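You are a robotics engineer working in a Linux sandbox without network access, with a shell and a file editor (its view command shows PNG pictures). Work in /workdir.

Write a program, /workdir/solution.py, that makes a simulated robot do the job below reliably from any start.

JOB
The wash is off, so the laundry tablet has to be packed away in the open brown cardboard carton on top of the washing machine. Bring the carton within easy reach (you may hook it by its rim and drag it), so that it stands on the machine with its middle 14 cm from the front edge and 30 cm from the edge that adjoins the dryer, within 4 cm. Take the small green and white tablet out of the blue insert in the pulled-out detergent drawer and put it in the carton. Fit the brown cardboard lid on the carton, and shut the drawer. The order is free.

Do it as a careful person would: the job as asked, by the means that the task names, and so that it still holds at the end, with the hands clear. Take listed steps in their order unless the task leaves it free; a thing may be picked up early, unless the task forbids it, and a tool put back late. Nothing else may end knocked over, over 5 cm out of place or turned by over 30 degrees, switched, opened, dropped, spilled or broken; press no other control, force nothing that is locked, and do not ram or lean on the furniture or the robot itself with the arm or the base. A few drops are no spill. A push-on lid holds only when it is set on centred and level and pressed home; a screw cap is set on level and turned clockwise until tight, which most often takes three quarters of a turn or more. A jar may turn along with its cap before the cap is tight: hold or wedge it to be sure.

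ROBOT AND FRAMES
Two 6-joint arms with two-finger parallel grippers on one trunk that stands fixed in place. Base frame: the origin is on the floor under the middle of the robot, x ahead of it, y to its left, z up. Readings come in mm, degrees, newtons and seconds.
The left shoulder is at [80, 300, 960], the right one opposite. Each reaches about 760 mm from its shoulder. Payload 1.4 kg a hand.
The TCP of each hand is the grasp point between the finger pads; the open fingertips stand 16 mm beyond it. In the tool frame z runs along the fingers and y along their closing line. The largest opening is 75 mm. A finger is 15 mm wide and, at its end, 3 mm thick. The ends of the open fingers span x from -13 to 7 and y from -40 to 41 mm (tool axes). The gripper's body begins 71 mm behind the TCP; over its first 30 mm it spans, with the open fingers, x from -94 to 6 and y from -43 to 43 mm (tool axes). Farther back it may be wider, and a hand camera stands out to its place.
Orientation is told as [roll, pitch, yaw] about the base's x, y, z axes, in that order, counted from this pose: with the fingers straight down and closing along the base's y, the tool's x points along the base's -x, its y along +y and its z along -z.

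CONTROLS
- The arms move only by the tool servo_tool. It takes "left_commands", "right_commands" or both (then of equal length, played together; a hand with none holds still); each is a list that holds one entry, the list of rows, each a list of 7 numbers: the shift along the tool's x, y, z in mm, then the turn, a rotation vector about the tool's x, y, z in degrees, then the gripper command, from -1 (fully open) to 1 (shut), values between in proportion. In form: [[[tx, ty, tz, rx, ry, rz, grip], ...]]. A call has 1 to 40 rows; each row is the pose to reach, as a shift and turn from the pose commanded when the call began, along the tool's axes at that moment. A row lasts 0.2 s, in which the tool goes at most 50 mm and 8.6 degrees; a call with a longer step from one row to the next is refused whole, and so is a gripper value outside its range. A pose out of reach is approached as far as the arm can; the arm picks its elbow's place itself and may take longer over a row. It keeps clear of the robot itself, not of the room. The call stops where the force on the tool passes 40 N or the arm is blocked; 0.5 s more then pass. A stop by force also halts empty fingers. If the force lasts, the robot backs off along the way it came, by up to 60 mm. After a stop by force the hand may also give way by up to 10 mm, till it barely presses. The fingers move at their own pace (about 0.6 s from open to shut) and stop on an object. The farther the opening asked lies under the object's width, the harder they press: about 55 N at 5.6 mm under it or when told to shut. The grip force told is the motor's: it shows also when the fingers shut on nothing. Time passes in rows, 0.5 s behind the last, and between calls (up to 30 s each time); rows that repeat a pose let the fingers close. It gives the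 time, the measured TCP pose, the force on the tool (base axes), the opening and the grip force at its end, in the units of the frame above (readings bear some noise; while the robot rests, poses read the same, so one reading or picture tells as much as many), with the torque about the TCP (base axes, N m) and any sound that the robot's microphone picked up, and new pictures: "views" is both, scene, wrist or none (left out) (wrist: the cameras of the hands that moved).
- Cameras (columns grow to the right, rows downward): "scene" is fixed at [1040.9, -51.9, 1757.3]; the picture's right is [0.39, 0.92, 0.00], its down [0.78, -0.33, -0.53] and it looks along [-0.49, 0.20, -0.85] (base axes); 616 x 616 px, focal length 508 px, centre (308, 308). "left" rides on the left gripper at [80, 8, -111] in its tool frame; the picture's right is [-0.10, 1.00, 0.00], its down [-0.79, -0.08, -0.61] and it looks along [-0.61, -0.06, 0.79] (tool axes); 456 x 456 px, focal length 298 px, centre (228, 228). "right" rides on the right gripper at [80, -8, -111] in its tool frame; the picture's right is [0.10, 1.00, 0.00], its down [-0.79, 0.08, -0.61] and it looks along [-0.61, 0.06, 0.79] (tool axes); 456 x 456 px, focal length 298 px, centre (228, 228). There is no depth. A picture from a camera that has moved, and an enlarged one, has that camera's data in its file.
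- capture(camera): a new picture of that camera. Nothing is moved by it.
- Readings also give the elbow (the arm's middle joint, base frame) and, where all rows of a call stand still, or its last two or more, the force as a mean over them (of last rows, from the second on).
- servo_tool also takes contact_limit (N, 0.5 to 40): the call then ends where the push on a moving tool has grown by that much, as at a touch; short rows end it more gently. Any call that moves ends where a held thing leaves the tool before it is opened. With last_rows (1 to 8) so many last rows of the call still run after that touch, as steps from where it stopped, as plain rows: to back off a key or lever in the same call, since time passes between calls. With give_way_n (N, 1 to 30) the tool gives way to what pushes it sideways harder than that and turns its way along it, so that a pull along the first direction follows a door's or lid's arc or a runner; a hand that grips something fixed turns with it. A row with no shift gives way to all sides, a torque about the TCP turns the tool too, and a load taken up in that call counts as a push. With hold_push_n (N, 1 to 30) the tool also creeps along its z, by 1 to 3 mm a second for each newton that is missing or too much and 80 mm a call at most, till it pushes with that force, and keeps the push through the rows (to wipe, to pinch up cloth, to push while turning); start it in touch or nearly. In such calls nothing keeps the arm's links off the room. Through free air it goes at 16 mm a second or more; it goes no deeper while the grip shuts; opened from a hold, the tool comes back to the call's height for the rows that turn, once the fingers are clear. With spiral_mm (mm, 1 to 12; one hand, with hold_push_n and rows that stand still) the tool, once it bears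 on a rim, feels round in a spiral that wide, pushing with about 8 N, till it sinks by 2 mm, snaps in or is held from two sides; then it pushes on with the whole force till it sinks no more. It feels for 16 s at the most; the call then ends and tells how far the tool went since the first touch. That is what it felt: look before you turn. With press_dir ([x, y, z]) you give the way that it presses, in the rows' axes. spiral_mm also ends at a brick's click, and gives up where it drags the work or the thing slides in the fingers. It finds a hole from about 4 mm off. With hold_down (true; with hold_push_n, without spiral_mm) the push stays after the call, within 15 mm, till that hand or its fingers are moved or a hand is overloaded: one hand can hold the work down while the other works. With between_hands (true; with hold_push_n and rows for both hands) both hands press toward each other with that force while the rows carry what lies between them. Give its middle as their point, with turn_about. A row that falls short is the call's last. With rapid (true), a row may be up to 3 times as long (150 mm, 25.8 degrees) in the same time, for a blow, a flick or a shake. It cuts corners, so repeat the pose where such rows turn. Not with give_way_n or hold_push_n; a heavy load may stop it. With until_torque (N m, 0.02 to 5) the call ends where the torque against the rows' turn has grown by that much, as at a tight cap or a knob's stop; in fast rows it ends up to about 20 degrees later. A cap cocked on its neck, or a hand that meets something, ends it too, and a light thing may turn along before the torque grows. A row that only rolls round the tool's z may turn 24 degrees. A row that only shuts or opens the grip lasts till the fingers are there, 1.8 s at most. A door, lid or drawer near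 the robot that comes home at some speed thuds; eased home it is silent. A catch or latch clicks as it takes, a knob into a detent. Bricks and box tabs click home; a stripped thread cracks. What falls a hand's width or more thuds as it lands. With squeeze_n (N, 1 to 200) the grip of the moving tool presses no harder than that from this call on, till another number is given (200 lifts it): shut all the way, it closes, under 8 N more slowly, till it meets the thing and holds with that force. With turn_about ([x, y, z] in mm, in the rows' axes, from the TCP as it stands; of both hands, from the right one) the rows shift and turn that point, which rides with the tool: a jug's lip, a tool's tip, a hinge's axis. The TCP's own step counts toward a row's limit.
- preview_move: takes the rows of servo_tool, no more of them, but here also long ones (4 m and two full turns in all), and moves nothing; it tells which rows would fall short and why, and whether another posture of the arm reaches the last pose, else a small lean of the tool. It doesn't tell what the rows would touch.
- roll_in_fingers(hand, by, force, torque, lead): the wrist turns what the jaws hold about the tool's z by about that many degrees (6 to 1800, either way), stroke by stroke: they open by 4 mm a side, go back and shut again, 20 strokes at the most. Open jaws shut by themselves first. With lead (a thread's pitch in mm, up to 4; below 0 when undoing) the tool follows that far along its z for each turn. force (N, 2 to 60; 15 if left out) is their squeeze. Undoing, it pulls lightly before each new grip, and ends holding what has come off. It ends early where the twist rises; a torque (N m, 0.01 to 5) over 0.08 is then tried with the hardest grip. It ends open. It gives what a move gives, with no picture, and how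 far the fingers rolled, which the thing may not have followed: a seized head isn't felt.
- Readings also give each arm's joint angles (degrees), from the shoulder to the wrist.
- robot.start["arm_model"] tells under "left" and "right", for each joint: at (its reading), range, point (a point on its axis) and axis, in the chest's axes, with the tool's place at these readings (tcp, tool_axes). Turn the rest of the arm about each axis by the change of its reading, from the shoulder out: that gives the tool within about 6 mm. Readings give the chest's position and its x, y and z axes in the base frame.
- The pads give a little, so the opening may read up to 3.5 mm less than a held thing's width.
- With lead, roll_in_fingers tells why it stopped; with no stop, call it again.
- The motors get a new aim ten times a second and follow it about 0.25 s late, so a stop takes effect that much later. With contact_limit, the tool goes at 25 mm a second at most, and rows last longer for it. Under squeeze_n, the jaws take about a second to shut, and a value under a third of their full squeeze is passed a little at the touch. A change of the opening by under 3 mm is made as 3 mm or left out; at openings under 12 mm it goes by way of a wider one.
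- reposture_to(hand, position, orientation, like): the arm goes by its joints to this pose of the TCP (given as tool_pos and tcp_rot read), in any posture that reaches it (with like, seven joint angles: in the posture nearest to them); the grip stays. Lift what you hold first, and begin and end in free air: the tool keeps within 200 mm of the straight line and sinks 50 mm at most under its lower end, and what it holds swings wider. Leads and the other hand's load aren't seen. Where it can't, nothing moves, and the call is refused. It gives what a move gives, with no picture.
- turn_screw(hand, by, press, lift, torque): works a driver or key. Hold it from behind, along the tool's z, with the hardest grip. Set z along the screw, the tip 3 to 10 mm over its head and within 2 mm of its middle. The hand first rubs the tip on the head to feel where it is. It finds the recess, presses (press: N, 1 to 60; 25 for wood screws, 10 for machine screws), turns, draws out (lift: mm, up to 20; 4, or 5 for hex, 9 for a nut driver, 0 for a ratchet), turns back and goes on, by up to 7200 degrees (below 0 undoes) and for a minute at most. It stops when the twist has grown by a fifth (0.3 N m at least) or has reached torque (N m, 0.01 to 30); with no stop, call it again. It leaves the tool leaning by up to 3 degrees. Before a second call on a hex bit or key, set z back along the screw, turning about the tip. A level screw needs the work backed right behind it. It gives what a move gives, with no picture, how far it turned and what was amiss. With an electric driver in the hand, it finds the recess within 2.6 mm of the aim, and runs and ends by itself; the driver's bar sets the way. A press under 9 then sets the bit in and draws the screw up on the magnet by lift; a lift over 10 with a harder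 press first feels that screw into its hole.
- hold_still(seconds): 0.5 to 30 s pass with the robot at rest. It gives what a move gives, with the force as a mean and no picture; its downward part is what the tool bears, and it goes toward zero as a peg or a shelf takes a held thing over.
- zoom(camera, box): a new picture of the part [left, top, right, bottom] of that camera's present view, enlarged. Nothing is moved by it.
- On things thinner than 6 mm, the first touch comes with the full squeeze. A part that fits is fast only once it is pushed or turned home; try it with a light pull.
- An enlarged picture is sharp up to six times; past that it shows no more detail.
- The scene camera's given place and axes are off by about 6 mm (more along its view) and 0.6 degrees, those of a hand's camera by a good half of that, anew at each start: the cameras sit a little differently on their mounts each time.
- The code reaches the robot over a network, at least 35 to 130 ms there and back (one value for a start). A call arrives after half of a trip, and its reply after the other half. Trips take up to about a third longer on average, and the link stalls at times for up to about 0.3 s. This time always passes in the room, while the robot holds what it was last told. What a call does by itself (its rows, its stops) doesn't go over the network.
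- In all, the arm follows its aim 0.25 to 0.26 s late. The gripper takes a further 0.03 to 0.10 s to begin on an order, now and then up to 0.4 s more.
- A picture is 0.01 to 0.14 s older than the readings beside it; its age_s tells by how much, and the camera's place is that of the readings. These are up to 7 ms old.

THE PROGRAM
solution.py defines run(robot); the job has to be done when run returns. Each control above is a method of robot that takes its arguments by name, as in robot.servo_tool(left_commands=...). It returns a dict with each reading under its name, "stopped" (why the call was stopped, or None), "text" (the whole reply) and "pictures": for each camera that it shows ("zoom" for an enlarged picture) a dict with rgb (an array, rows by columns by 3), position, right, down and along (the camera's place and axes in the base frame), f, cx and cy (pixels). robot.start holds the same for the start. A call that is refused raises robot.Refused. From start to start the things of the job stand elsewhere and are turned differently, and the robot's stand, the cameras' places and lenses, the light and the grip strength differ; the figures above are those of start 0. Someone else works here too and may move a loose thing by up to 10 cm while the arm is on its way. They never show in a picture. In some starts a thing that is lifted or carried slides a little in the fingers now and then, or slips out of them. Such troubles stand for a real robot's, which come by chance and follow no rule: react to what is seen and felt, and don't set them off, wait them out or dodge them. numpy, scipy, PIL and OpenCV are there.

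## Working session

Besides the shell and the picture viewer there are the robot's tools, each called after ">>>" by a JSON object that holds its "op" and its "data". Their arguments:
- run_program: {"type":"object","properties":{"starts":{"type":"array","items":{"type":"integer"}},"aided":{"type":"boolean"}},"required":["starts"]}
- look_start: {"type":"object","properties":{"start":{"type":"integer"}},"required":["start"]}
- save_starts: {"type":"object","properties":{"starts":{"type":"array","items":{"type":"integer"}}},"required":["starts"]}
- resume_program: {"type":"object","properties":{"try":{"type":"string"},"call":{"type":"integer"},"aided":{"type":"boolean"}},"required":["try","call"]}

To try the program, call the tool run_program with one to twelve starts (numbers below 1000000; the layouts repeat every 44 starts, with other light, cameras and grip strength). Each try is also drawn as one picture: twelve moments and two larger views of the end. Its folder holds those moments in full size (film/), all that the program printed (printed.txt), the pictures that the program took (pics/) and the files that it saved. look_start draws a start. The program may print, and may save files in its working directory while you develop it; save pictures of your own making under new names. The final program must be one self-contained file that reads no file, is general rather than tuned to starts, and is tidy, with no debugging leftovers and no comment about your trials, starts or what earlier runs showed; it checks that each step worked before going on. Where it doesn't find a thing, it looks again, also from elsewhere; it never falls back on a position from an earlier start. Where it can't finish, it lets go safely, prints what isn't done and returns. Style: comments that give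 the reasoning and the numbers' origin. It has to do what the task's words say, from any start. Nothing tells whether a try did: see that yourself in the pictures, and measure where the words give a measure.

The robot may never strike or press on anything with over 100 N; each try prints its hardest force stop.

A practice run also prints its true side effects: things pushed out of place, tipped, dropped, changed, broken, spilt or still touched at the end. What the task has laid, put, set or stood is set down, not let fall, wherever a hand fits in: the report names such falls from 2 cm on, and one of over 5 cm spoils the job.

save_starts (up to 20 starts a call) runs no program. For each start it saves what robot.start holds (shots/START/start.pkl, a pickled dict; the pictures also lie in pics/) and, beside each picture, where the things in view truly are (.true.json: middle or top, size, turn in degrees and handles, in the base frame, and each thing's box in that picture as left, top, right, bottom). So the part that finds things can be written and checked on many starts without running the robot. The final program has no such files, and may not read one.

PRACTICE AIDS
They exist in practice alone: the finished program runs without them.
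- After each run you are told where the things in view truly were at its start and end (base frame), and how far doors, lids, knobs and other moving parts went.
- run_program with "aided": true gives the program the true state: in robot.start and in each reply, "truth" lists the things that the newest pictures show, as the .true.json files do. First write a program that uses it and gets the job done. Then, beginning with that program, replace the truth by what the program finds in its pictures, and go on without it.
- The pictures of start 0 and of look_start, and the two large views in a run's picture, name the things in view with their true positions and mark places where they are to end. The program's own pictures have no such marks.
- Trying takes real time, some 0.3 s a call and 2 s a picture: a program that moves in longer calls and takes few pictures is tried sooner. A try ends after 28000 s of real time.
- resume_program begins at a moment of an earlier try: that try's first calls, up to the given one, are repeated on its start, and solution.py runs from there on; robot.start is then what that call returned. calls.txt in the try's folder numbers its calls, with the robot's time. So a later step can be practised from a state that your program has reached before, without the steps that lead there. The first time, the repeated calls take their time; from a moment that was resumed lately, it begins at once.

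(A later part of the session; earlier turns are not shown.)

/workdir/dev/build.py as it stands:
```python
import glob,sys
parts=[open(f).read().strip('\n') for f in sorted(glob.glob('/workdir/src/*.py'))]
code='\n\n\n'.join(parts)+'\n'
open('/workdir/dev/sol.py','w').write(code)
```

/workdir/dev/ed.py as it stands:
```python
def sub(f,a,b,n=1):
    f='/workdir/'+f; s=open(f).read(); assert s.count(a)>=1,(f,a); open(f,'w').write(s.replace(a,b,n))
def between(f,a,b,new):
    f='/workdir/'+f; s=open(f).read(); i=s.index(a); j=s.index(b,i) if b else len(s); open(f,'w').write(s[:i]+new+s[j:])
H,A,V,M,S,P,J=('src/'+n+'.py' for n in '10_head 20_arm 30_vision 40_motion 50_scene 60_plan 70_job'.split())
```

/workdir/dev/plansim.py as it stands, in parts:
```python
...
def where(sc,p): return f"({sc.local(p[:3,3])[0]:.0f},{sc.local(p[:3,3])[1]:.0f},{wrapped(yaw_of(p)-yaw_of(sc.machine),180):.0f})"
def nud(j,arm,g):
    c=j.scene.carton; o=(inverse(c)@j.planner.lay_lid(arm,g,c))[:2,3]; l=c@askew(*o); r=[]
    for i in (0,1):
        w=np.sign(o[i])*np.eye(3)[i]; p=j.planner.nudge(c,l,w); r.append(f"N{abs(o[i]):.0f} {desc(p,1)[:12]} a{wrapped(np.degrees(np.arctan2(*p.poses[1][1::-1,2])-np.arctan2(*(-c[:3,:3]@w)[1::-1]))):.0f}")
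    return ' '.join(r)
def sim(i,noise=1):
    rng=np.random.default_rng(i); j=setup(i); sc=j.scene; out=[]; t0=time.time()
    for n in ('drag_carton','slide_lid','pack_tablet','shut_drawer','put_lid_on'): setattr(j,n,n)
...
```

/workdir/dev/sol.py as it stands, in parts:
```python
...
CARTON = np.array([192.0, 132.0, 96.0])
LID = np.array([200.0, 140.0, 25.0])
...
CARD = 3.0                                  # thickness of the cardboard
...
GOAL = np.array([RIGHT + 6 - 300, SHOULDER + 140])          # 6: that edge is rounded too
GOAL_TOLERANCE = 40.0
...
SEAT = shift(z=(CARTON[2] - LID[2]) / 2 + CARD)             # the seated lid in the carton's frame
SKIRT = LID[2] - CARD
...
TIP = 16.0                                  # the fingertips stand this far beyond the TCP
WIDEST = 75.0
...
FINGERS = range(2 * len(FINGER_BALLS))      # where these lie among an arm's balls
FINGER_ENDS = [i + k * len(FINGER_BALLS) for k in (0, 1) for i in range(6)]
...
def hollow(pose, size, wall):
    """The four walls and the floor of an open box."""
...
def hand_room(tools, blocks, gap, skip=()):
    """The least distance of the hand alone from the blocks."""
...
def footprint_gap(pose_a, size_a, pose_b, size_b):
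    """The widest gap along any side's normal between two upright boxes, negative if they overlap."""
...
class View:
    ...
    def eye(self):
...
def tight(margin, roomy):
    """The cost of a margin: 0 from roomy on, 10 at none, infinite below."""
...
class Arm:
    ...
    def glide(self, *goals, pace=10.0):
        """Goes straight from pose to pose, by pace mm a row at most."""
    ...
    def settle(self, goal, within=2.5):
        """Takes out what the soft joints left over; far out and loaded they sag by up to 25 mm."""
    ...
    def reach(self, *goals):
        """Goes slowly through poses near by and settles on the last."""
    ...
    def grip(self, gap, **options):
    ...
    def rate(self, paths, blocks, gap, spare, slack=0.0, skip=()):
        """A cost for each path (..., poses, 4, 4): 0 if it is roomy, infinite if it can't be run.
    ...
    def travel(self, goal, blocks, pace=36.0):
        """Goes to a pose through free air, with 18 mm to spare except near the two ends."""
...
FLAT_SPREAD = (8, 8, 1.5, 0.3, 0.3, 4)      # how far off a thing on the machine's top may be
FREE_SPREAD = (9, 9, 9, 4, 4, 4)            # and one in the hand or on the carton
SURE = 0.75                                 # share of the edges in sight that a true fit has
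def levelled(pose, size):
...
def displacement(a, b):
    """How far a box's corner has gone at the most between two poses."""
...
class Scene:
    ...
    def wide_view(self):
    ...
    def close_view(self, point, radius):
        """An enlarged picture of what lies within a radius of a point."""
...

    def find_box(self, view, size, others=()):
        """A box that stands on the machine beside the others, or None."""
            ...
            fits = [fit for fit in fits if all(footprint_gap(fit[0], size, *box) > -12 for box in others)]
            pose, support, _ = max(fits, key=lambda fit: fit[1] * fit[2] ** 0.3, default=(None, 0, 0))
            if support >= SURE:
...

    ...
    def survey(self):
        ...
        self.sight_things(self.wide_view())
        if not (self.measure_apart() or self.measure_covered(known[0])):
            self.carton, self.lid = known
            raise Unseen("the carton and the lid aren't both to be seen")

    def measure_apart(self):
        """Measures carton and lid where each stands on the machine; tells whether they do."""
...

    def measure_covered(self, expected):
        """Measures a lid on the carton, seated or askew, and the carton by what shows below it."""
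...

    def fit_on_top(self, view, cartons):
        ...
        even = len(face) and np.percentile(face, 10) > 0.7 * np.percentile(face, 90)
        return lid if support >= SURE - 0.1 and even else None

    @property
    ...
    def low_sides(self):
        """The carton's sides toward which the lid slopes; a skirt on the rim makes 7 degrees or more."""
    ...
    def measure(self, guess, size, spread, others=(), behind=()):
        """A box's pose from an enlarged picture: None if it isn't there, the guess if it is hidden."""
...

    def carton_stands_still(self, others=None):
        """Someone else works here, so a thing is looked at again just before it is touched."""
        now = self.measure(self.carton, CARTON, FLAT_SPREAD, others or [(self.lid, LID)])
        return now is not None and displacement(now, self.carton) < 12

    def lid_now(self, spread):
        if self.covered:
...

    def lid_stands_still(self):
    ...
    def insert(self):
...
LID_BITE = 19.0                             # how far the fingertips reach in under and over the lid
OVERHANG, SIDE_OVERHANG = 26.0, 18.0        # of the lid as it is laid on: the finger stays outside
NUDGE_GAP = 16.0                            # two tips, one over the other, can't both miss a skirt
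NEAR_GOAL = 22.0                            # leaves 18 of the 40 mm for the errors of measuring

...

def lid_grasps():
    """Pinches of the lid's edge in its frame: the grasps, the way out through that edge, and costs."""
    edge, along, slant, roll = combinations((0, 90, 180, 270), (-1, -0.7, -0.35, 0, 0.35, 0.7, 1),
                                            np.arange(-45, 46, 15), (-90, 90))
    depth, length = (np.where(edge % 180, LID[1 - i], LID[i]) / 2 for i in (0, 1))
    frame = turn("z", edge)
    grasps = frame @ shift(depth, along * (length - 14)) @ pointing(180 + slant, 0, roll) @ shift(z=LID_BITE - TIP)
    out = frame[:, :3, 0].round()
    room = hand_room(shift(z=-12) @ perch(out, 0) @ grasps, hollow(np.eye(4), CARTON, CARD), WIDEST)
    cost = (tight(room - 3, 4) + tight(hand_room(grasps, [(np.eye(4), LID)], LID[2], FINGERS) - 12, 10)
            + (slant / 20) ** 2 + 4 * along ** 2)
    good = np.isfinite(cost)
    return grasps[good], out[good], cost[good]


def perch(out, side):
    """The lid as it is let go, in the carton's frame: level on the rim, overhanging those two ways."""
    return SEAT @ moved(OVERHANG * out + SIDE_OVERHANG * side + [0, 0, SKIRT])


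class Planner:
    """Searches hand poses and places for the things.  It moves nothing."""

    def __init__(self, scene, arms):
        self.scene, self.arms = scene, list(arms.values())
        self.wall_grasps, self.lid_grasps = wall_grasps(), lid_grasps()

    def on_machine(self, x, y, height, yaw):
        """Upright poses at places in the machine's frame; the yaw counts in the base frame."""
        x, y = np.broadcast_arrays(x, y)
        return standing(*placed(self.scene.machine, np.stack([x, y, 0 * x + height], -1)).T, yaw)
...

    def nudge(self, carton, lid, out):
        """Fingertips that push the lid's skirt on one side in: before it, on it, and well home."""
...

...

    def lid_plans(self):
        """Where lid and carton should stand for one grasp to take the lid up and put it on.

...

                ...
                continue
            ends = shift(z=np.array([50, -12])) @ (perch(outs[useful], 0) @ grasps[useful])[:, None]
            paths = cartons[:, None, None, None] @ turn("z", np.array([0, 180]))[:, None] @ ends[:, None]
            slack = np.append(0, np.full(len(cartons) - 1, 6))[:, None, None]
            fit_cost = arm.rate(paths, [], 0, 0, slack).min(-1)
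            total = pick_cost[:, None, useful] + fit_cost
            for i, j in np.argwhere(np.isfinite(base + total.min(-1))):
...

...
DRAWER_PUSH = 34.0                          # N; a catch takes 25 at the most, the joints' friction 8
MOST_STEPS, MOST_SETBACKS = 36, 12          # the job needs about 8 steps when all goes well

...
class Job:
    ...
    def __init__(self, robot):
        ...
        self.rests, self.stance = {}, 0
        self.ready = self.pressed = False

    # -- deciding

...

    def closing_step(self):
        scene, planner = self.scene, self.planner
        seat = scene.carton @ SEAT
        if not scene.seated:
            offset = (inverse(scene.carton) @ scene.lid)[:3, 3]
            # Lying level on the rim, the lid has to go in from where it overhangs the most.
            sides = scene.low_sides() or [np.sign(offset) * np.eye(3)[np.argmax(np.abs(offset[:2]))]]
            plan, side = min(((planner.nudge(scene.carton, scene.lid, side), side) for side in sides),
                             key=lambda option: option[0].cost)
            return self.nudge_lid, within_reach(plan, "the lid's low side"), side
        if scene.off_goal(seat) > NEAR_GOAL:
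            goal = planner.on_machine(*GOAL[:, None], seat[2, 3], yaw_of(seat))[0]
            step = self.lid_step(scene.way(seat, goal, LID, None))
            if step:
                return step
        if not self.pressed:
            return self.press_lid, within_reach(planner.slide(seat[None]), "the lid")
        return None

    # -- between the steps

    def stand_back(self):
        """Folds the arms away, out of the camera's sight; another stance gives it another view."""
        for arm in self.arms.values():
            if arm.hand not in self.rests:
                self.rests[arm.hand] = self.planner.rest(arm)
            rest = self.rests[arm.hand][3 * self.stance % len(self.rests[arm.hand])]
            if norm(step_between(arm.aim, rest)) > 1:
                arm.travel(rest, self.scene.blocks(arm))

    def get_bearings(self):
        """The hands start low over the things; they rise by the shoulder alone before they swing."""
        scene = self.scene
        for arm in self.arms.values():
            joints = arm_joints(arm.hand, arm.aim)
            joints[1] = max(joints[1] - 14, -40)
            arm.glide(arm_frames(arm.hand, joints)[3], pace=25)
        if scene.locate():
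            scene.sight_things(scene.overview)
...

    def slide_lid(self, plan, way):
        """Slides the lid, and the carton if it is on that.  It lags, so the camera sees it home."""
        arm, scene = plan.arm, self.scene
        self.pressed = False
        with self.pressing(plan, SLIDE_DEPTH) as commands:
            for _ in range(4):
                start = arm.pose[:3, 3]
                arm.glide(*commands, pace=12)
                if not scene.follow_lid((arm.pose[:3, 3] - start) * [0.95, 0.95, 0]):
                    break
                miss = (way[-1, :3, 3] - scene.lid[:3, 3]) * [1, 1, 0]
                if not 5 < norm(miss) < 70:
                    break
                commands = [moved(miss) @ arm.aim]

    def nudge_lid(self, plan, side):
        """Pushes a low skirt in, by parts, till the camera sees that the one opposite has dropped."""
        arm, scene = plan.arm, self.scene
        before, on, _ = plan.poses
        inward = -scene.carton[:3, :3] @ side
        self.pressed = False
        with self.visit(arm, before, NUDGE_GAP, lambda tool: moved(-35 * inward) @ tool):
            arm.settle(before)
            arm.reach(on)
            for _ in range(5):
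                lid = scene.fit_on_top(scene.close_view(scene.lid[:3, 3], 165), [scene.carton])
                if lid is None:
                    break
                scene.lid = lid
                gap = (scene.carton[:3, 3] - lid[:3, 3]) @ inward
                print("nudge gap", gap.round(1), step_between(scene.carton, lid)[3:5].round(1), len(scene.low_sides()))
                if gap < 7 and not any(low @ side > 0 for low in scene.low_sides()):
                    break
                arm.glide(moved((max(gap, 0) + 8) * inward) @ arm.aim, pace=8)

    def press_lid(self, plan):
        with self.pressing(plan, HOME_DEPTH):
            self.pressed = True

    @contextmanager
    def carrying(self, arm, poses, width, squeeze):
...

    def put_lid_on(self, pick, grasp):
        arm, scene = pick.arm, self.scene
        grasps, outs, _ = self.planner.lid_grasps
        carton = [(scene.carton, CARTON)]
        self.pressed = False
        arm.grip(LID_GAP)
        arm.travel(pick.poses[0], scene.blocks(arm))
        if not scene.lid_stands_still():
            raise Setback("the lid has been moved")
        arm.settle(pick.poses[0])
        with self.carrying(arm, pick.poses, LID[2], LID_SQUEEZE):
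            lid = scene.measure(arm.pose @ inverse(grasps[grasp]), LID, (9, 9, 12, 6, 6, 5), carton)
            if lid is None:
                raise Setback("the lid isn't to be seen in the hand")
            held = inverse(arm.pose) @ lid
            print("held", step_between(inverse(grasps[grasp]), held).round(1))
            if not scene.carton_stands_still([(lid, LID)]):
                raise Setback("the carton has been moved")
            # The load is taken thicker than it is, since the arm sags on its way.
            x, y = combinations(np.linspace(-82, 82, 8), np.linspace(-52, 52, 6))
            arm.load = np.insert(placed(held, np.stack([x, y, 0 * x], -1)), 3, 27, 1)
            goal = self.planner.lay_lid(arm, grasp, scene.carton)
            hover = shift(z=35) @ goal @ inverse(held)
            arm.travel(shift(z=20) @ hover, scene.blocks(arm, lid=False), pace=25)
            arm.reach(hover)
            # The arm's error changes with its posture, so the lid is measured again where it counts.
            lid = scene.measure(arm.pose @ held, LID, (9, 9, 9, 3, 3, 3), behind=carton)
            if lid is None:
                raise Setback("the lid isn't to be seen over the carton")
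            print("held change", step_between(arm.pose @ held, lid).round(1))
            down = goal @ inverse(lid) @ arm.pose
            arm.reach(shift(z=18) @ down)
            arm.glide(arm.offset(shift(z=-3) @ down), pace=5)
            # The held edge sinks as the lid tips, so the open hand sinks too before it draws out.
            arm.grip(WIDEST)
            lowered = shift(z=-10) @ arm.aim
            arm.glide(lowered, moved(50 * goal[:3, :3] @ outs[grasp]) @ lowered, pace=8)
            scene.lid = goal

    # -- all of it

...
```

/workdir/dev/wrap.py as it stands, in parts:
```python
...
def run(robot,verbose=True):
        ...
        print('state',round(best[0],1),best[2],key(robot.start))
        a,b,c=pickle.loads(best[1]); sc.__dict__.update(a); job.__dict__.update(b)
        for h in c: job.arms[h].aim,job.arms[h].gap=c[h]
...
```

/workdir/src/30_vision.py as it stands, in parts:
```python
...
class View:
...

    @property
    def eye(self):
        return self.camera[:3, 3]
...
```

View /tmp/p.png

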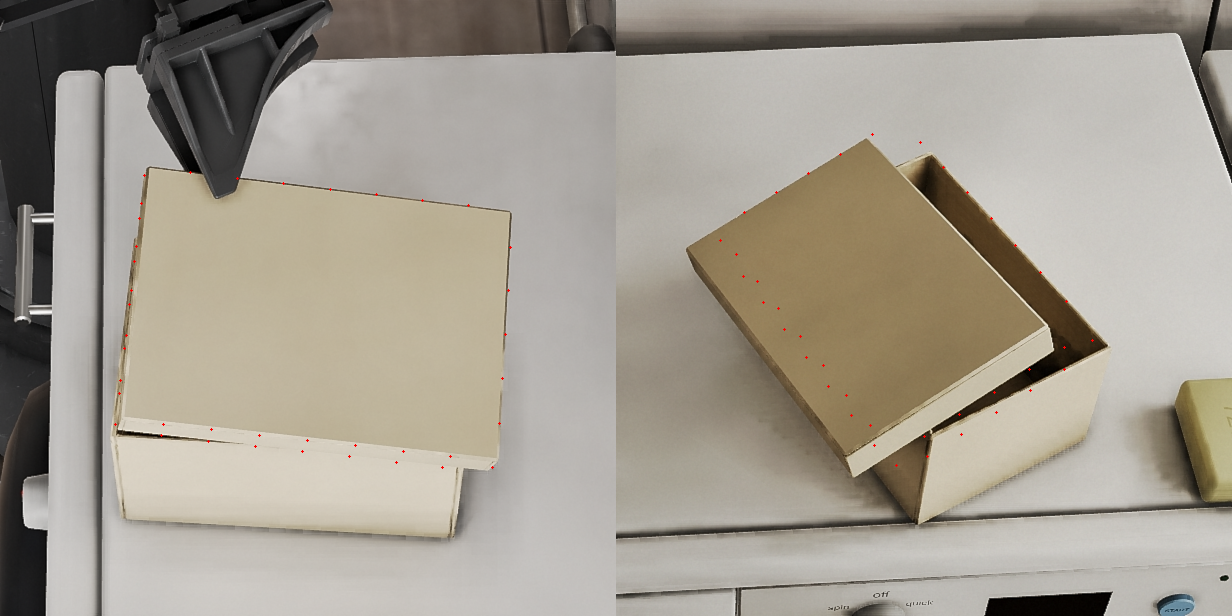

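```bash
cd /workdir/dev && python3 - <<'E'
from ed import *
between(S,'    def measure_covered(self, expected):','    @property\n    def covered','''    def measure_covered(self, guesses):
        """Measures a lid on the carton, seated or askew, and the carton by what shows below it."""
        if not guesses:
            return False
        view = self.close_view(guesses[0][:3, 3] + [0, 0, 20], 195)
        lid = self.fit_on_top(view, guesses)
        if lid is None:
            return False
        carton, support, _ = max((fit_box(view, guess, CARTON, FLAT_SPREAD, [(lid, LID)])
                                  for guess in [*guesses, levelled(lid, CARTON)]), key=lambda fit: fit[1])
        if support >= SURE - 0.15:
            self.carton, self.lid = levelled(carton, CARTON), lid
        return support >= SURE - 0.15

    def fit_on_top(self, view, cartons):
        """The lid's pose, tried from all the ways it may lie on a carton that stands about there."""
        ways = np.stack(combinations((0, -1, 1), (0, -1, 1), (0,)), -1)
        starts = [*askew(SKIRT * ways, 17 * ways), *askew(SKIRT * ways[1:], 40 * ways[1:]), shift(z=SKIRT) @ SEAT]
        fits = [fit_box(view, carton @ start, LID, FREE_SPREAD, behind=[(carton, CARTON)])
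                for carton in cartons for start in starts]
        x, y = combinations(*(np.linspace(-0.42, 0.42, 12) * side for side in LID[:2]))
        for lid, support, _ in sorted(fits, key=lambda fit: -fit[1]):
            # An open carton has nearly the outline of a shut one, but a dark inside.
            spots = placed(lid, np.stack([x, y, 0 * x + LID[2] / 2], -1))
            face = sample(view.bright, view.pixels(spots[view.shows(spots)]))
            if support >= SURE and len(face) and np.percentile(face, 10) > 0.7 * np.percentile(face, 90):
                return max(((lid, support), fit_box(view, lid, LID, FREE_SPREAD, behind=[(cartons[0], CARTON)])[:2]),
                           key=lambda fit: fit[1])[0]
        return None

''')
sub(S,'''                return max(((lid, support), fit_box(view, lid, LID, FREE_SPREAD, behind=[(cartons[0], CARTON)])[:2]),
                           key=lambda fit: fit[1])[0]
''','''                return lid
''')
sub(S,'''        if not (self.measure_apart() or self.measure_covered(known[0])):
            self.carton, self.lid = known
            raise Unseen("the carton and the lid aren't both to be seen")
''','''        if self.measure_apart():
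            return
        self.carton, self.lid = known
        guesses = search_box(self.overview, self.machine, CARTON, strict=0.6)[:2]
        if not self.measure_covered(guesses + [pose for pose in known[:1] if pose is not None]):
            raise Unseen("the carton and the lid aren't both to be seen")
''')
sub(S,'''    def lid_now(self, spread):''','''    def find_carton_under(self, lid):
        """Finds the carton anew while the lid is held over the machine."""
        found = self.find_box(self.wide_view(), CARTON, hiding=[(lid, LID)])
        found = None if found is None else self.measure(found, CARTON, FLAT_SPREAD, [(lid, LID)])
        if found is None:
            raise Unseen("the carton isn't to be seen any more")
        self.carton = levelled(found, CARTON)

    def lid_now(self, spread):''')
between(S,'    def find_box(self','            pose, support, _ = max(fits','''    def find_box(self, view, size, beside=(), hiding=()):
        """A box that stands on the machine beside others, and maybe behind some; or None."""
        others = [*beside, *hiding]
        for strict in (1.0, 0.6, 0.35):
            fits = [fit_box(view, pose, size, FLAT_SPREAD, others)
                    for pose in search_box(view, self.machine, size, others, strict)]
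            fits = [fit for fit in fits if all(footprint_gap(fit[0], size, *box) > -12 for box in beside)]
''')
# ---- plan
sub(P,'OVERHANG, SIDE_OVERHANG = 26.0, 18.0        # of the lid as it is laid on: the finger stays outside\n',
      'OVERHANG = 30.0                             # of the lid as it is laid on: the finger stays outside\n')
sub(P,'NEAR_GOAL = 22.0 ','STAND_OFF = 32.0                            # a push starts this far from the skirt\nNEAR_GOAL = 22.0 ')
between(P,'def lid_grasps():','class Planner','''def lid_grasps():
    """Pinches of the lid's edge in its frame: the grasps, the way out through that edge, and costs."""
    edge, along, slant, roll = combinations((0, 90, 180, 270), (-1, -0.7, -0.35, 0, 0.35, 0.7, 1),
                                            np.arange(-45, 46, 15), (-90, 90))
    depth, length = (np.where(edge % 180, LID[1 - i], LID[i]) / 2 for i in (0, 1))
    frame = turn("z", edge)
    grasps = frame @ shift(depth, along * (length - 14)) @ pointing(180 + slant, 0, roll) @ shift(z=LID_BITE - TIP)
    out = frame[:, :3, 0].round()
    room = hand_room(askew(0 * out, OVERHANG * out) @ grasps, hollow(np.eye(4), CARTON, CARD), WIDEST)
    cost = (tight(room - 5, 6) + tight(hand_room(grasps, [(np.eye(4), LID)], LID[2], FINGERS) - 12, 10)
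            + (slant / 20) ** 2 + 4 * along ** 2)
    good = np.isfinite(cost)
    return grasps[good], out[good], cost[good]


def lid_fittings(out):
    """The four ways (..., 4, stages, 4, 4) to lay on the lid held toward out, in the carton's frame.

    It leans to one side by more than the skirt's height and comes down 14 mm beyond that wall.
    It is drawn 8 mm past the touch, which pulls the carton square, and levelled while the pull
    goes on, so that the other skirt passes its wall.  The far skirt lies on the rim throughout.
    """
    lean, beyond, lift = np.array([(25, 14, 50), (25, 14, 7), (25, -8, 7), (0, -22, 1)]).T[..., None]
    out = out[..., None, None, :] * np.array([1, 1, -1, -1])[:, None, None]
    side = np.cross([0, 0, 1], out) * np.array([1, -1, 1, -1])[:, None, None]
    lids = askew(10 * out + lean * side, OVERHANG * out + beyond * side)
    return shift(z=lift[:, 0]) @ lids @ turn("z", np.array([[0], [0], [180], [180]]))


''')
between(P,'    def nudge(self, carton, lid, out):','    def lid_plans(self):','''    def nudge(self, carton, lid, out, length):
        """Fingertips that push the lid's skirt on one side in by a length: before it, on it, and done."""
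        along, aside, dip, roll = combinations((-0.25, 0, 0.25), np.arange(-105, 106, 15), (4, 12, 22, 34, 48, 62), (-90, 90))
        cost = 60 * along ** 2 + (aside / 25) ** 2 + (dip / 18) ** 2
        # A lid that is turned on the carton is pushed toward the end that stands out.
        along = np.clip(along - 0.15 * wrapped(yaw_of(lid) - yaw_of(carton), 180), -0.7, 0.7)
        inward = -carton[:3, :3] @ out
        lid = lid @ turn("z", 180 * (lid[:3, 0] @ carton[:3, 0] < 0))
        spots = placed(lid, (out + along[:, None] * np.cross([0, 0, 1], out)) * LID / 2)
        axes = pointing(np.degrees(np.arctan2(inward[1], inward[0])) + aside, dip, roll)
        # Fingers that come from the side or from above touch with their flanks.
        touch = tip_at(spots - np.outer(10 * (1 - axes[:, :3, 2] @ inward), inward), axes)
        paths = moved(np.outer((-STAND_OFF, 0, length), inward)) @ touch[:, None]
        cost += tight(hand_room(touch, [(lid, LID), (carton, CARTON)], NUDGE_GAP, FINGER_ENDS) - 5, 10)
        paths, cost = paths[np.isfinite(cost)], cost[np.isfinite(cost)]
        return best_of(cheapest(arm, paths, cost + arm.rate(paths, self.scene.blocks(arm, carton=False, lid=False),
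                                                            NUDGE_GAP, 14)) for arm in self.arms)

    def lay_lid(self, arm, grasp, carton):
        """The lid's poses while it is laid on, so that it can be pushed home; None if there are none."""
        grasps, outs, _ = self.lid_grasps
        best, least = None, np.inf
        for lids in carton @ lid_fittings(outs[grasp]):
            cost = arm.rate((lids @ grasps[grasp])[None], self.scene.blocks(arm, carton=False, lid=False), LID[2], 6)[0]
            if cost < least:
                out = (carton[:3, :3].T @ lids[-1, :3, :3] @ outs[grasp]).round()
                pull = np.cross([0, 0, 1], out) * np.sign(np.cross([0, 0, 1], out) @ (inverse(carton) @ lids[-1])[:3, 3])
                after = carton @ moved(18 * pull - 8 * out)
                cost += self.nudge(after, after @ askew(SKIRT * out, OVERHANG * out), out, OVERHANG).cost
                cost += self.scene.off_goal(after) / 4
            if cost < least:
                best, least = lids, cost
        return best

''')
sub(P,'''            ends = shift(z=np.array([50, -12])) @ (perch(outs[useful], 0) @ grasps[useful])[:, None]
            paths = cartons[:, None, None, None] @ turn("z", np.array([0, 180]))[:, None] @ ends[:, None]
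            slack = np.append(0, np.full(len(cartons) - 1, 6))[:, None, None]
            fit_cost = arm.rate(paths, [], 0, 0, slack).min(-1)
''','''            paths = cartons[:, None, None, None] @ lid_fittings(outs[useful])[:, :, (0, 1, 3)] @ grasps[useful, None, None]
            slack = np.append(0, np.full(len(cartons) - 1, 6))[:, None, None]
            fit_cost = arm.rate(paths, scene.blocks(arm)[:1], LID[2], 6 + slack.max() / 2, slack).min(-1)
''')
sub(P,'6 + slack.max() / 2, slack','8, slack')
# ---- job
between(J,'    def closing_step(self):','    # -- between the steps','''    def closing_step(self):
        scene, planner = self.scene, self.planner
        if not scene.seated:
            return self.seating_step()
        if not self.pressed:
            return self.press_lid, within_reach(planner.slide((scene.carton @ SEAT)[None]), "the lid")
        off = scene.off_goal(scene.carton)
        step = self.shoving_step() if off > NEAR_GOAL else None
        if step is None and off > GOAL_TOLERANCE - 6:
            raise Setback("no way is found to bring the shut carton to its place")
        return step

    def seating_step(self):
        scene = self.scene
        offset = (inverse(scene.carton) @ scene.lid)[:3, 3]
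        # Lying level on the rim, the lid has to go in from where it overhangs.
        sides = scene.low_sides() or [np.sign(offset[i]) * np.eye(3)[i] for i in (0, 1)]
        options = [(self.planner.nudge(scene.carton, scene.lid, side, max(side @ offset, 0) + 10), side) for side in sides]
        # Two low sides take turns, since one may jam the other.
        plan, side = min(options, key=lambda option: option[0].cost + 100 * (option[1] @ self.last_side > 0))
        self.last_side = side
        return self.nudge_lid, within_reach(plan, "the lid's low side"), side

    def shoving_step(self):
        """The shut carton is pushed by a side where one can be reached, else slid by its lid."""
        scene, planner = self.scene, self.planner
        seat = scene.carton @ SEAT
        goal = planner.on_machine(*GOAL[:, None], seat[2, 3], yaw_of(seat))[0]
        miss = (inverse(seat) @ goal)[:2, 3]
        for i in np.argsort(-np.abs(miss)):
            side = -np.sign(miss[i]) * np.eye(3)[i]
            plan = planner.nudge(scene.carton, seat, side, abs(miss[i]))
            way = scene.way(seat, seat @ moved(-abs(miss[i]) * side), LID, None)
            if abs(miss[i]) > 13 and np.isfinite(plan.cost) and way is not None:
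                return self.shove_carton, plan, side, goal
        return self.lid_step(scene.way(seat, goal, LID, None))

''')
sub(J,'self.ready = self.pressed = False\n','self.ready = self.pressed = False\n        self.slide_depth, self.last_side = SLIDE_DEPTH, np.zeros(3)\n')
between(J,'    def slide_lid(self, plan, way):','    def press_lid','''    def slide_lid(self, plan, way):
        """Slides the lid, and the carton if it is on that.  It lags, so the camera sees it home."""
        arm, scene = plan.arm, self.scene
        with self.pressing(plan, self.slide_depth) as commands:
            for _ in range(4):
                start, was = arm.pose[:3, 3], scene.lid[:3, 3]
                arm.glide(*commands, pace=12)
                step = (arm.pose[:3, 3] - start) * [1, 1, 0]
                if not scene.follow_lid(0.95 * step) or norm(scene.lid[:3, 3] - was) < 0.6 * norm(step) - 5:
                    self.slide_depth = min(self.slide_depth + 6, 30)       # the finger slipped
                    break
                miss = (way[-1, :3, 3] - scene.lid[:3, 3]) * [1, 1, 0]
                if not 5 < norm(miss) < 70:
                    break
                commands = [moved(miss) @ arm.aim]

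    def push_side(self, plan, side, way_left, rise):
        """Pushes a side of the lid in, by strokes, till the camera sees no way left."""
        arm, scene = plan.arm, self.scene
        inward = -scene.carton[:3, :3] @ side
        with self.visit(arm, plan.poses[0], NUDGE_GAP, lambda tool: moved(-35 * inward) @ tool):
            if not scene.lid_stands_still():
                raise Setback("the lid has been moved")
            arm.settle(plan.poses[0])
            # The fingertips may truly be 15 mm ahead of their reading, so the first stroke falls short.
            arm.glide(moved((STAND_OFF - 15) * inward) @ arm.aim, pace=8)
            stroke = way_left(inward)
            for _ in range(5):
                arm.glide(moved(stroke * inward + [0, 0, rise * stroke]) @ arm.aim, pace=8)
                stroke = way_left(inward) if scene.measure_covered([scene.carton]) else 0
                print("stroke", round(stroke), (inverse(scene.carton) @ scene.lid)[:3, 3].round(), round(tilt_of(scene.lid), 1))
                if stroke < 4:
                    break

    def nudge_lid(self, plan, side):
        """Pushes a low skirt in till the one opposite drops, or the carton goes along instead."""
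        scene, start = self.scene, self.scene.carton
        level = not scene.low_sides()

        def way_left(inward):
            low = any(low @ side > 0 for low in scene.low_sides()) or (level and not scene.seated)
            if not low or displacement(scene.carton, start) > 12:
                return 0
            return max((scene.carton[:3, 3] - scene.lid[:3, 3]) @ inward, 0) + 8

        # The skirt rises as it goes in; fingers that kept their height would jam it.
        self.push_side(plan, side, way_left, rise=0.2)

    def shove_carton(self, plan, side, goal):
        self.push_side(plan, side, lambda inward: min((goal[:3, 3] - self.scene.carton[:3, 3]) @ inward, 20), rise=0)

''')
between(J,'    def put_lid_on(self, pick, grasp):','    # -- all of it','''    def put_lid_on(self, pick, grasp):
        arm, scene = pick.arm, self.scene
        grasps, outs, _ = self.planner.lid_grasps
        self.pressed = False
        arm.grip(LID_GAP)
        arm.travel(pick.poses[0], scene.blocks(arm))
        if not scene.lid_stands_still():
            raise Setback("the lid has been moved")
        arm.settle(pick.poses[0])
        with self.carrying(arm, pick.poses, LID[2], LID_SQUEEZE):
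            lid = scene.measure(arm.pose @ inverse(grasps[grasp]), LID, (9, 9, 12, 6, 6, 5), [(scene.carton, CARTON)])
            if lid is None:
                raise Setback("the lid isn't to be seen in the hand")
            lids, held = self.hold_over_carton(arm, grasp, inverse(arm.pose) @ lid)
            _, down, drawn, level = lids @ inverse(held)
            arm.reach(shift(z=24) @ down)
            arm.glide(*(arm.offset(pose) for pose in (down, drawn, level)), pace=5)
            arm.grip(WIDEST)
            arm.glide(moved(50 * lids[-1, :3, :3] @ outs[grasp]) @ arm.aim, pace=8)
            scene.lid = lids[-1]

    def hold_over_carton(self, arm, grasp, held):
        """Carries the lid to where the carton now is; gives its poses from there on, and that in the hand."""
        scene = self.scene
        x, y = combinations(np.linspace(-82, 82, 8), np.linspace(-52, 52, 6))
        for _ in range(3):
            lids = self.planner.lay_lid(arm, grasp, scene.carton)
            if lids is None:
                break
            # The load is taken thicker than it is, since the arm sags on its way.
            arm.load = np.insert(placed(held, np.stack([x, y, 0 * x], -1)), 3, 27, 1)
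            arm.travel(shift(z=15) @ lids[0] @ inverse(held), scene.blocks(arm, lid=False), pace=25)
            arm.reach(lids[0] @ inverse(held))
            # The arm's error changes with its posture, so the lid is measured again where it counts.
            lid = scene.measure(arm.pose @ held, LID, (10, 10, 10, 4, 4, 4), behind=[(scene.carton, CARTON)])
            if lid is None or arm.opening < 8:
                raise Setback("the lid isn't to be seen over the carton")
            print("held change", step_between(arm.pose @ held, lid).round(1))
            held = inverse(arm.pose) @ lid
            if scene.carton_stands_still([(lid, LID)], within=5):
                return lids, held
            scene.find_carton_under(lid)
        raise Setback("the carton has been moved out of the lid's reach")

''')
sub(S,'def carton_stands_still(self, others=None):','def carton_stands_still(self, others=None, within=12):')
sub(S,'displacement(now, self.carton) < 12','displacement(now, self.carton) < within')
sub(J,'within=5','within=7')
E
python3 build.py; python3 - <<'E'
import re
s=open('/workdir/dev/plansim.py').read()
i=s.index('def nud('); j=s.index('def sim(')
s=s[:i]+'''def nud(j,arm,g):
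    c=j.scene.carton; L=j.planner.lay_lid(arm,g,c); o=(inverse(c)@L[-1])[:2,3]; r=[]
    i=np.argmax(abs(o)); w0=np.sign(o[i])*np.eye(3)[i]; w1=np.cross([0,0,1],w0)
    for w in (w0,w1,-w1,-w0):
        p=j.planner.nudge(c,c@askew(SKIRT*w,12*w),w,20); r.append(f"{p.cost:.0f}")
    return f"fit{arm.rate((L@j.planner.lid_grasps[0][g])[None],j.scene.blocks(arm,carton=False,lid=False),25,6)[0]:.0f} N"+'/'.join(r)
'''+s[j:]
open('/workdir/dev/plansim.py','w').write(s)
E
(OMP_NUM_THREADS=1 python3 plansim.py 'range(0,44,2)' > o1.txt 2>&1 &  OMP_NUM_THREADS=1 python3 plansim.py 'range(1,44,2)' > o2.txt 2>&1; wait); cat o1.txt o2.txt | sort -n | awk -F'|' '{printf "%s n%d %s\n", substr($1,1,70), NF-1, $NF}' | sed 's/carton//; s/ q\[[^]]*\]//'
```

```text
0 1s (340,452,-14) lid(-16,413,-89) M[404. -58.]  n5  LID r c10 dip12 off 1 G[ 97. -18.] fit2 N2/inf/0/2
1 3s (289,335,-84) lid(13,388,-34) M[454.  -8.]  n6  LID r c5 dip12 off 2 G[-31. -67.] fit0 N0/5/2/inf
2 0s (221,357,-37) lid(-35,415,-75) M[ 554. -108.]  n2  FAIL no way is found to bring tablet and carton together
3 2s (268,416,8) lid(-12,257,73) M[404. -58.]  n5  LID r c10 dip12 off 6 G[-97.  40.] fit2 N0/1/3/inf
4 3s (211,382,-65) lid(-8,463,83) M[504. -58.]  n6  LID r c10 dip12 off 2 G[ 97. -56.] fit0 N0/inf/0/26
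5 2s (274,482,-6) lid(2,400,-50) M[593.  38.]  n7  LID l c2 dip3 off 2 G[97.  0.] fit0 N0/0/inf/7
6 2s (328,453,-19) lid(7,309,13) M[404. -58.]  n6  LID r c10 dip12 off 3 G[-85. -67.] fit1 N0/26/1/13
7 3s (292,411,6) lid(-14,451,61) M[454.  -8.]  n6  LID r c5 dip12 off 3 G[-97.  20.] fit0 N0/inf/0/11
8 2s (155,451,86) lid(-30,405,-78) M[454.  -8.]  n5  LID r c6 dip12 off 4 G[97.  1.] fit0 N0/inf/0/6
9 3s (265,335,-8) lid(-28,310,-5) M[504.  42.]  n6  LID r c10 dip12 off 8 G[85. 67.] fit0 N6/inf/0/6
10 2s (235,296,56) lid(-25,420,74) M[454.  -8.]  n6  LID r c5 dip12 off 1 G[-97.  39.] fit0 N0/inf/0/26
11 2s (248,436,-17) lid(9,418,13) M[454.  -8.]  n6  LID r c7 dip12 off 2 G[97. 19.] fit0 N0/inf/0/26
12 1s (236,437,34) lid(-20,346,-76) M[404. -58.]  n5  LID r c8 dip12 off 4 G[-97.  -1.] fit1 N0/6/1/30
13 5s (254,316,20) lid(5,286,46) M[ 504. -108.]  n3  FAIL no way is found to bring tablet and carton together
14 1s (256,287,-23) lid(22,231,-64) M[593.  38.]  n5  LID l c8 dip12 off 2 G[ 97. -55.] fit0 N1/6/0/inf
15 2s (356,349,87) lid(18,194,58) M[593.  38.]  n6  LID l c6 dip3 off 14 G[97. 19.] fit2 N0/0/inf/inf
16 2s (329,439,2) lid(13,241,44) M[ 454. -108.]  n6  LID r c7 dip12 off 3 G[ 97. -21.] fit0 N0/0/6/inf
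17 2s (260,485,9) lid(40,440,-84) M[ 454. -108.]  n6  LID r c8 dip12 off 8 G[-29.  67.] fit0 N0/15/0/inf
18 2s (256,421,-53) lid(-20,373,84) M[404. 142.]  n6  LID r c5 dip12 off 2 G[-97.  19.] fit0 N5/inf/1/9
19 1s (265,425,-33) lid(-29,423,-73) M[404. 142.]  n5  LID r c6 dip12 off 3 G[ 59. -67.] fit0 N0/10/5/inf
20 2s (337,337,8) lid(49,187,-80) M[404.  42.]  n6  LID r c3 dip3 off 4 G[-97.  -1.] fit0 N0/3/3/inf
21 1s (354,466,88) lid(78,343,-60) M[468. 315.]  n6  LID l c20 dip12 off 8 G[ 87. -67.] fit3 N3/inf/2/11
22 2s (223,453,35) lid(-23,388,-86) M[404. 142.]  n6  LID r c6 dip3 off 18 G[97.  0.] fit1 N0/11/3/inf
23 1s (308,484,-88) lid(-17,416,45) M[404.  42.]  n5  LID r c16 dip12 off 2 G[ 97. -56.] fit2 N0/inf/1/8
24 2s (263,388,-32) lid(-44,397,-90) M[454.  -8.]  n6  LID r c5 dip12 off 4 G[97.  1.] fit0 N0/inf/0/6
25 2s (236,435,37) lid(-14,272,14) M[454.  -8.]  n5  LID r c5 dip12 off 4 G[97. -1.] fit1 N0/22/1/inf
26 1s (201,410,-3) lid(-23,469,71) M[ 554. -108.]  n2  FAIL no way is found to bring tablet and carton together
27 1s (191,404,72) lid(-21,338,81) M[468. 315.]  n5  LID l c74 dip12 off 72 G[ 86. -67.] fit2 N0/15/3/inf
28 2s (330,443,-18) lid(13,409,-63) M[404. -58.]  n6  LID r c10 dip12 off 4 G[-31. -67.] fit1 N0/inf/0/10
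29 1s (252,467,68) lid(31,434,-77) M[468. 315.]  n5  LID l c26 dip12 off 16 G[-88.  67.] fit5 N3/inf/1/12
30 2s (344,406,44) lid(1,377,-34) M[404. -58.]  n5  LID r c12 dip12 off 5 G[ 2. 67.] fit2 N0/0/9/inf
31 2s (217,355,-3) lid(-19,373,18) M[454.  -8.]  n6  LID r c5 dip12 off 2 G[97. -1.] fit0 N0/inf/0/12
32 2s (227,465,37) lid(-9,216,46) M[ 454. -108.]  n6  LID r c7 dip12 off 4 G[-97.  20.] fit0 N0/3/1/inf
33 2s (272,336,-78) lid(75,458,79) M[404. -58.]  n6  LID r c4 dip12 off 2 G[97.  0.] fit0 N0/inf/1/9
34 2s (257,442,-28) lid(-28,425,-5) M[404.  42.]  n6  LID r c7 dip12 off 2 G[60. 67.] fit0 N0/35/2/inf
35 2s (242,335,-78) lid(1,466,-24) M[ 454. -108.]  n6  LID r c7 dip12 off 6 G[-61. -67.] fit0 N0/2/1/inf
36 2s (363,379,31) lid(26,327,47) M[404. -58.]  n6  LID r c12 dip12 off 4 G[-97.  20.] fit0 N0/inf/0/10
37 2s (188,481,-90) lid(16,181,-33) M[ 454. -108.]  n5  LID r c6 dip12 off 9 G[31. 67.] fit0 N0/1/6/inf
38 2s (312,472,11) lid(6,354,-6) M[ 454. -108.]  n6  LID r c10 dip12 off 2 G[-97. -18.] fit1 N0/2/2/inf
39 2s (202,348,35) lid(-11,327,84) M[454. -58.]  n6  LID r c8 dip12 off 6 G[ 97. -56.] fit0 N0/13/0/inf
40 2s (254,428,42) lid(-21,400,-78) M[504. -58.]  n6  LID r c5 dip12 off 2 G[ 29. -67.] fit0 N0/0/6/inf
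41 3s (230,422,83) lid(19,373,82) M[ 504. -108.]  n7  LID r c6 dip12 off 1 G[ -2. -67.] fit0 N0/11/0/inf
42 2s (327,373,-51) lid(13,379,-38) M[454.  -8.]  n6  LID r c7 dip12 off 3 G[-31. -67.] fit1 N0/3/3/inf
43 2s (281,457,51) lid(-12,440,-22) M[454.  -8.]  n6  LID r c5 dip12 off 2 G[-60. -67.] fit0 N0/inf/0/6
```

```bash
cd /workdir/dev && python3 - <<'E'
from ed import *
between(P,"            if cost < least:\n                out = (carton","            if cost < least:\n                best, least = lids","""            if cost < least:
                # The lid overhangs toward out, and at first also toward the side that it leans to.
                first, last = (inverse(carton) @ lids[[0, -1]])[:, :3, 3] * [1, 1, 0]
                side = ((first - last) / norm(first - last)).round()
                out = np.cross([0, 0, 1], side) * np.sign(np.cross([0, 0, 1], side) @ last)
                after = carton @ moved(-18 * side - 8 * out)
                home, spare = (self.nudge(after, after @ askew(SKIRT * way, OVERHANG * way), way, OVERHANG).cost
                               for way in (out, side))
                cost += home + min(spare / 2, 8) + self.scene.off_goal(after) / 4
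""")
sub(J,'MOST_STEPS, MOST_SETBACKS = 36, 12 ','MOST_STEPS, MOST_SETBACKS = 16, 5 ')
s=open('/workdir/dev/wrap.py').read()
s=s.replace("sc.__dict__.update(a); job.__dict__.update(b)","sc.__dict__.update(a); job.__dict__.update(b)")
open('/workdir/dev/wrap.py','w').write(s)
E
python3 build.py; cat ../solution.py
```

```text
import sys
sys.path.insert(0,'/workdir/dev')
from wrap import run
```

>>> {"op": "resume_program", "data": {"try": "012_start1", "call": 111, "aided": true}}

```text
start 1: the program ran to its end; ended at 474 s after 235 calls; force stops 0; side effects: none; picture: runs/015_start1/film.png
truly, at the start (base frame, mm): keepsake box middle [743.0, 327.0, 898.0], turned 96.0 degrees; washing machine top top [640.0, 310.0, 850.0], turned -90.0 degrees; laundry tablet middle [454.0, -8.0, 754.0], turned -90.0 degrees; keepsake box lid middle [467.0, 380.0, 862.0], turned -34.0 degrees; washing machine detergent drawer middle [454.0, -33.0, 763.0], slid to 170.0 (shut 0.0, open 170.0); detergent insert middle [454.0, -8.0, 766.0], turned 0.0 degrees; washing machine programme dial middle [632.0, 69.0, 779.0], turned to 0.0 degrees (shut 0.0, open 300.0)
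truly, at the end (base frame, mm): keepsake box middle [670.0, 216.0, 898.0], turned 123.0 degrees; keepsake box lid middle [667.0, 216.0, 936.0], turned -57.0 degrees; washing machine detergent drawer middle [454.0, 137.0, 763.0], slid to -0.0 (shut 0.0, open 170.0)
truly, parts that move: washing machine detergent drawer slides from 0 (shut) to 170 (open) mm: 170 at the start, -0 to 170 on the way, -0 at the end; washing machine programme dial turns from 0 (shut) to 300 (open) degrees: 0 at the start, 0 to 0 on the way, 0 at the end; washing machine start key slides from 0 (shut) to 2 (open) mm: -0 at the start, -0 to -0 on the way, -0 at the end; washing machine power key slides from 0 (shut) to 2 (open) mm: -0 at the start, -0 to -0 on the way, -0 at the end; washing machine door turns from 0 (shut) to 125 (open) degrees: 0 at the start, 0 to 0 on the way, 0 at the end
state 0.0 /workdir/runs/014_start1/states.pkl (149.4, 274.6, 300.5, 1090.8, 301.0, -295.8, 1011.9)
[4] C(192,244,-65) L(-56,371,-38) carton[-0.3, 3.0, 0.0, -0.7] lid[-1.7, 4.0, 0.5, -0.1] -> put_lid_on right c10 dip12 1s
held change [-5.6 -0.9  1.  -1.4  2.1  2.1]
held change [-1.4  0.9  0.8  0.6  0.3  0.5]
[33] C(221,210,-60) L(198,195,-60) carton[-2.1, -0.7, 0.0, 0.2] lid[-1.3, -0.1, -2.2, 0.1] -> nudge_lid right c0 dip4 0s
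stroke 20 [-1. 12. 43.] 10.6
stroke 0 [-0. -3. 34.] 0.4
[45] C(230,216,-59) L(232,217,-59) carton[-0.6, 0.9, 0.0, -0.3] lid[-0.7, 1.6, -4.4, -0.2] -> press_lid left c8 dip52 0s
[56] C(239,216,-59) L(239,217,-59) carton[-0.9, 0.6, 0.0, -0.3] lid[-0.9, 1.3, -4.1, -0.3] -> slide_lid left c8 dip52 to (179,238,-59) 0s
[71] C(235,217,-60) L(233,219,-59) carton[-0.2, 0.8, 0.0, -0.6] lid[-0.2, 1.3, -4.2, -0.4] -> slide_lid left c8 dip52 to (179,238,-60) 0s
[86] C(229,219,-60) L(228,220,-60) carton[-0.5, 1.1, 0.0, 0.1] lid[-0.4, 1.6, -4.3, 0.3] -> slide_lid left c8 dip40 to (179,238,-60) 0s
[99] C(230,219,-60) L(228,220,-60) carton[-0.9, 1.2, 0.0, 0.1] lid[-0.8, 1.6, -4.3, 0.3] -> slide_lid left c8 dip52 to (179,238,-60) 0s
[114] C(221,222,-61) L(219,223,-61) carton[-1.0, 1.0, 0.0, -0.2] lid[-0.9, 1.5, -4.4, -0.0] -> slide_lid left c6 dip52 to (179,238,-61) 0s
[128] C(217,222,-59) L(215,223,-59) carton[-0.7, 0.4, 0.0, -0.0] lid[-0.6, 1.7, -4.2, 0.0] -> slide_lid left c6 dip52 to (179,238,-59) 0s
[142] C(217,222,-59) L(215,223,-59) carton[-1.0, 0.5, 0.0, -0.3] lid[-1.0, 1.8, -4.4, -0.2] -> slide_lid left c6 dip52 to (179,238,-59) 0s
[156] C(211,224,-58) L(209,225,-58) carton[-0.7, 1.1, 0.0, -0.4] lid[-0.7, 1.5, -4.3, -0.3] -> slide_lid left c5 dip52 to (179,238,-58) 0s
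[171] C(214,226,-57) L(212,227,-57) carton[-0.5, 0.6, 0.0, 0.3] lid[-0.6, 1.5, -4.1, 0.5] -> slide_lid left c5 dip52 to (179,238,-57) 0s
[184] C(217,226,-57) L(214,227,-57) carton[-0.4, 1.5, 0.0, 0.1] lid[-0.6, 1.3, -4.0, 0.2] -> slide_lid left c6 dip52 to (179,238,-57) 0s
[198] C(215,226,-57) L(213,227,-57) carton[-0.6, 1.2, 0.0, -0.4] lid[-0.7, 2.1, -4.4, -0.2] -> slide_lid left c5 dip52 to (179,238,-57) 0s
[210] C(215,224,-57) L(213,226,-57) carton[-1.3, 0.2, 0.0, 0.2] lid[-1.0, 2.1, -4.6, 0.3] -> slide_lid left c5 dip52 to (179,238,-57) 0s
[222] C(216,224,-57) L(214,225,-57) carton[-0.2, 1.0, 0.0, 0.3] lid[-0.3, 1.9, -4.2, 0.4] -> slide_lid left c6 dip52 to (179,238,-57) 0s
Done.
```

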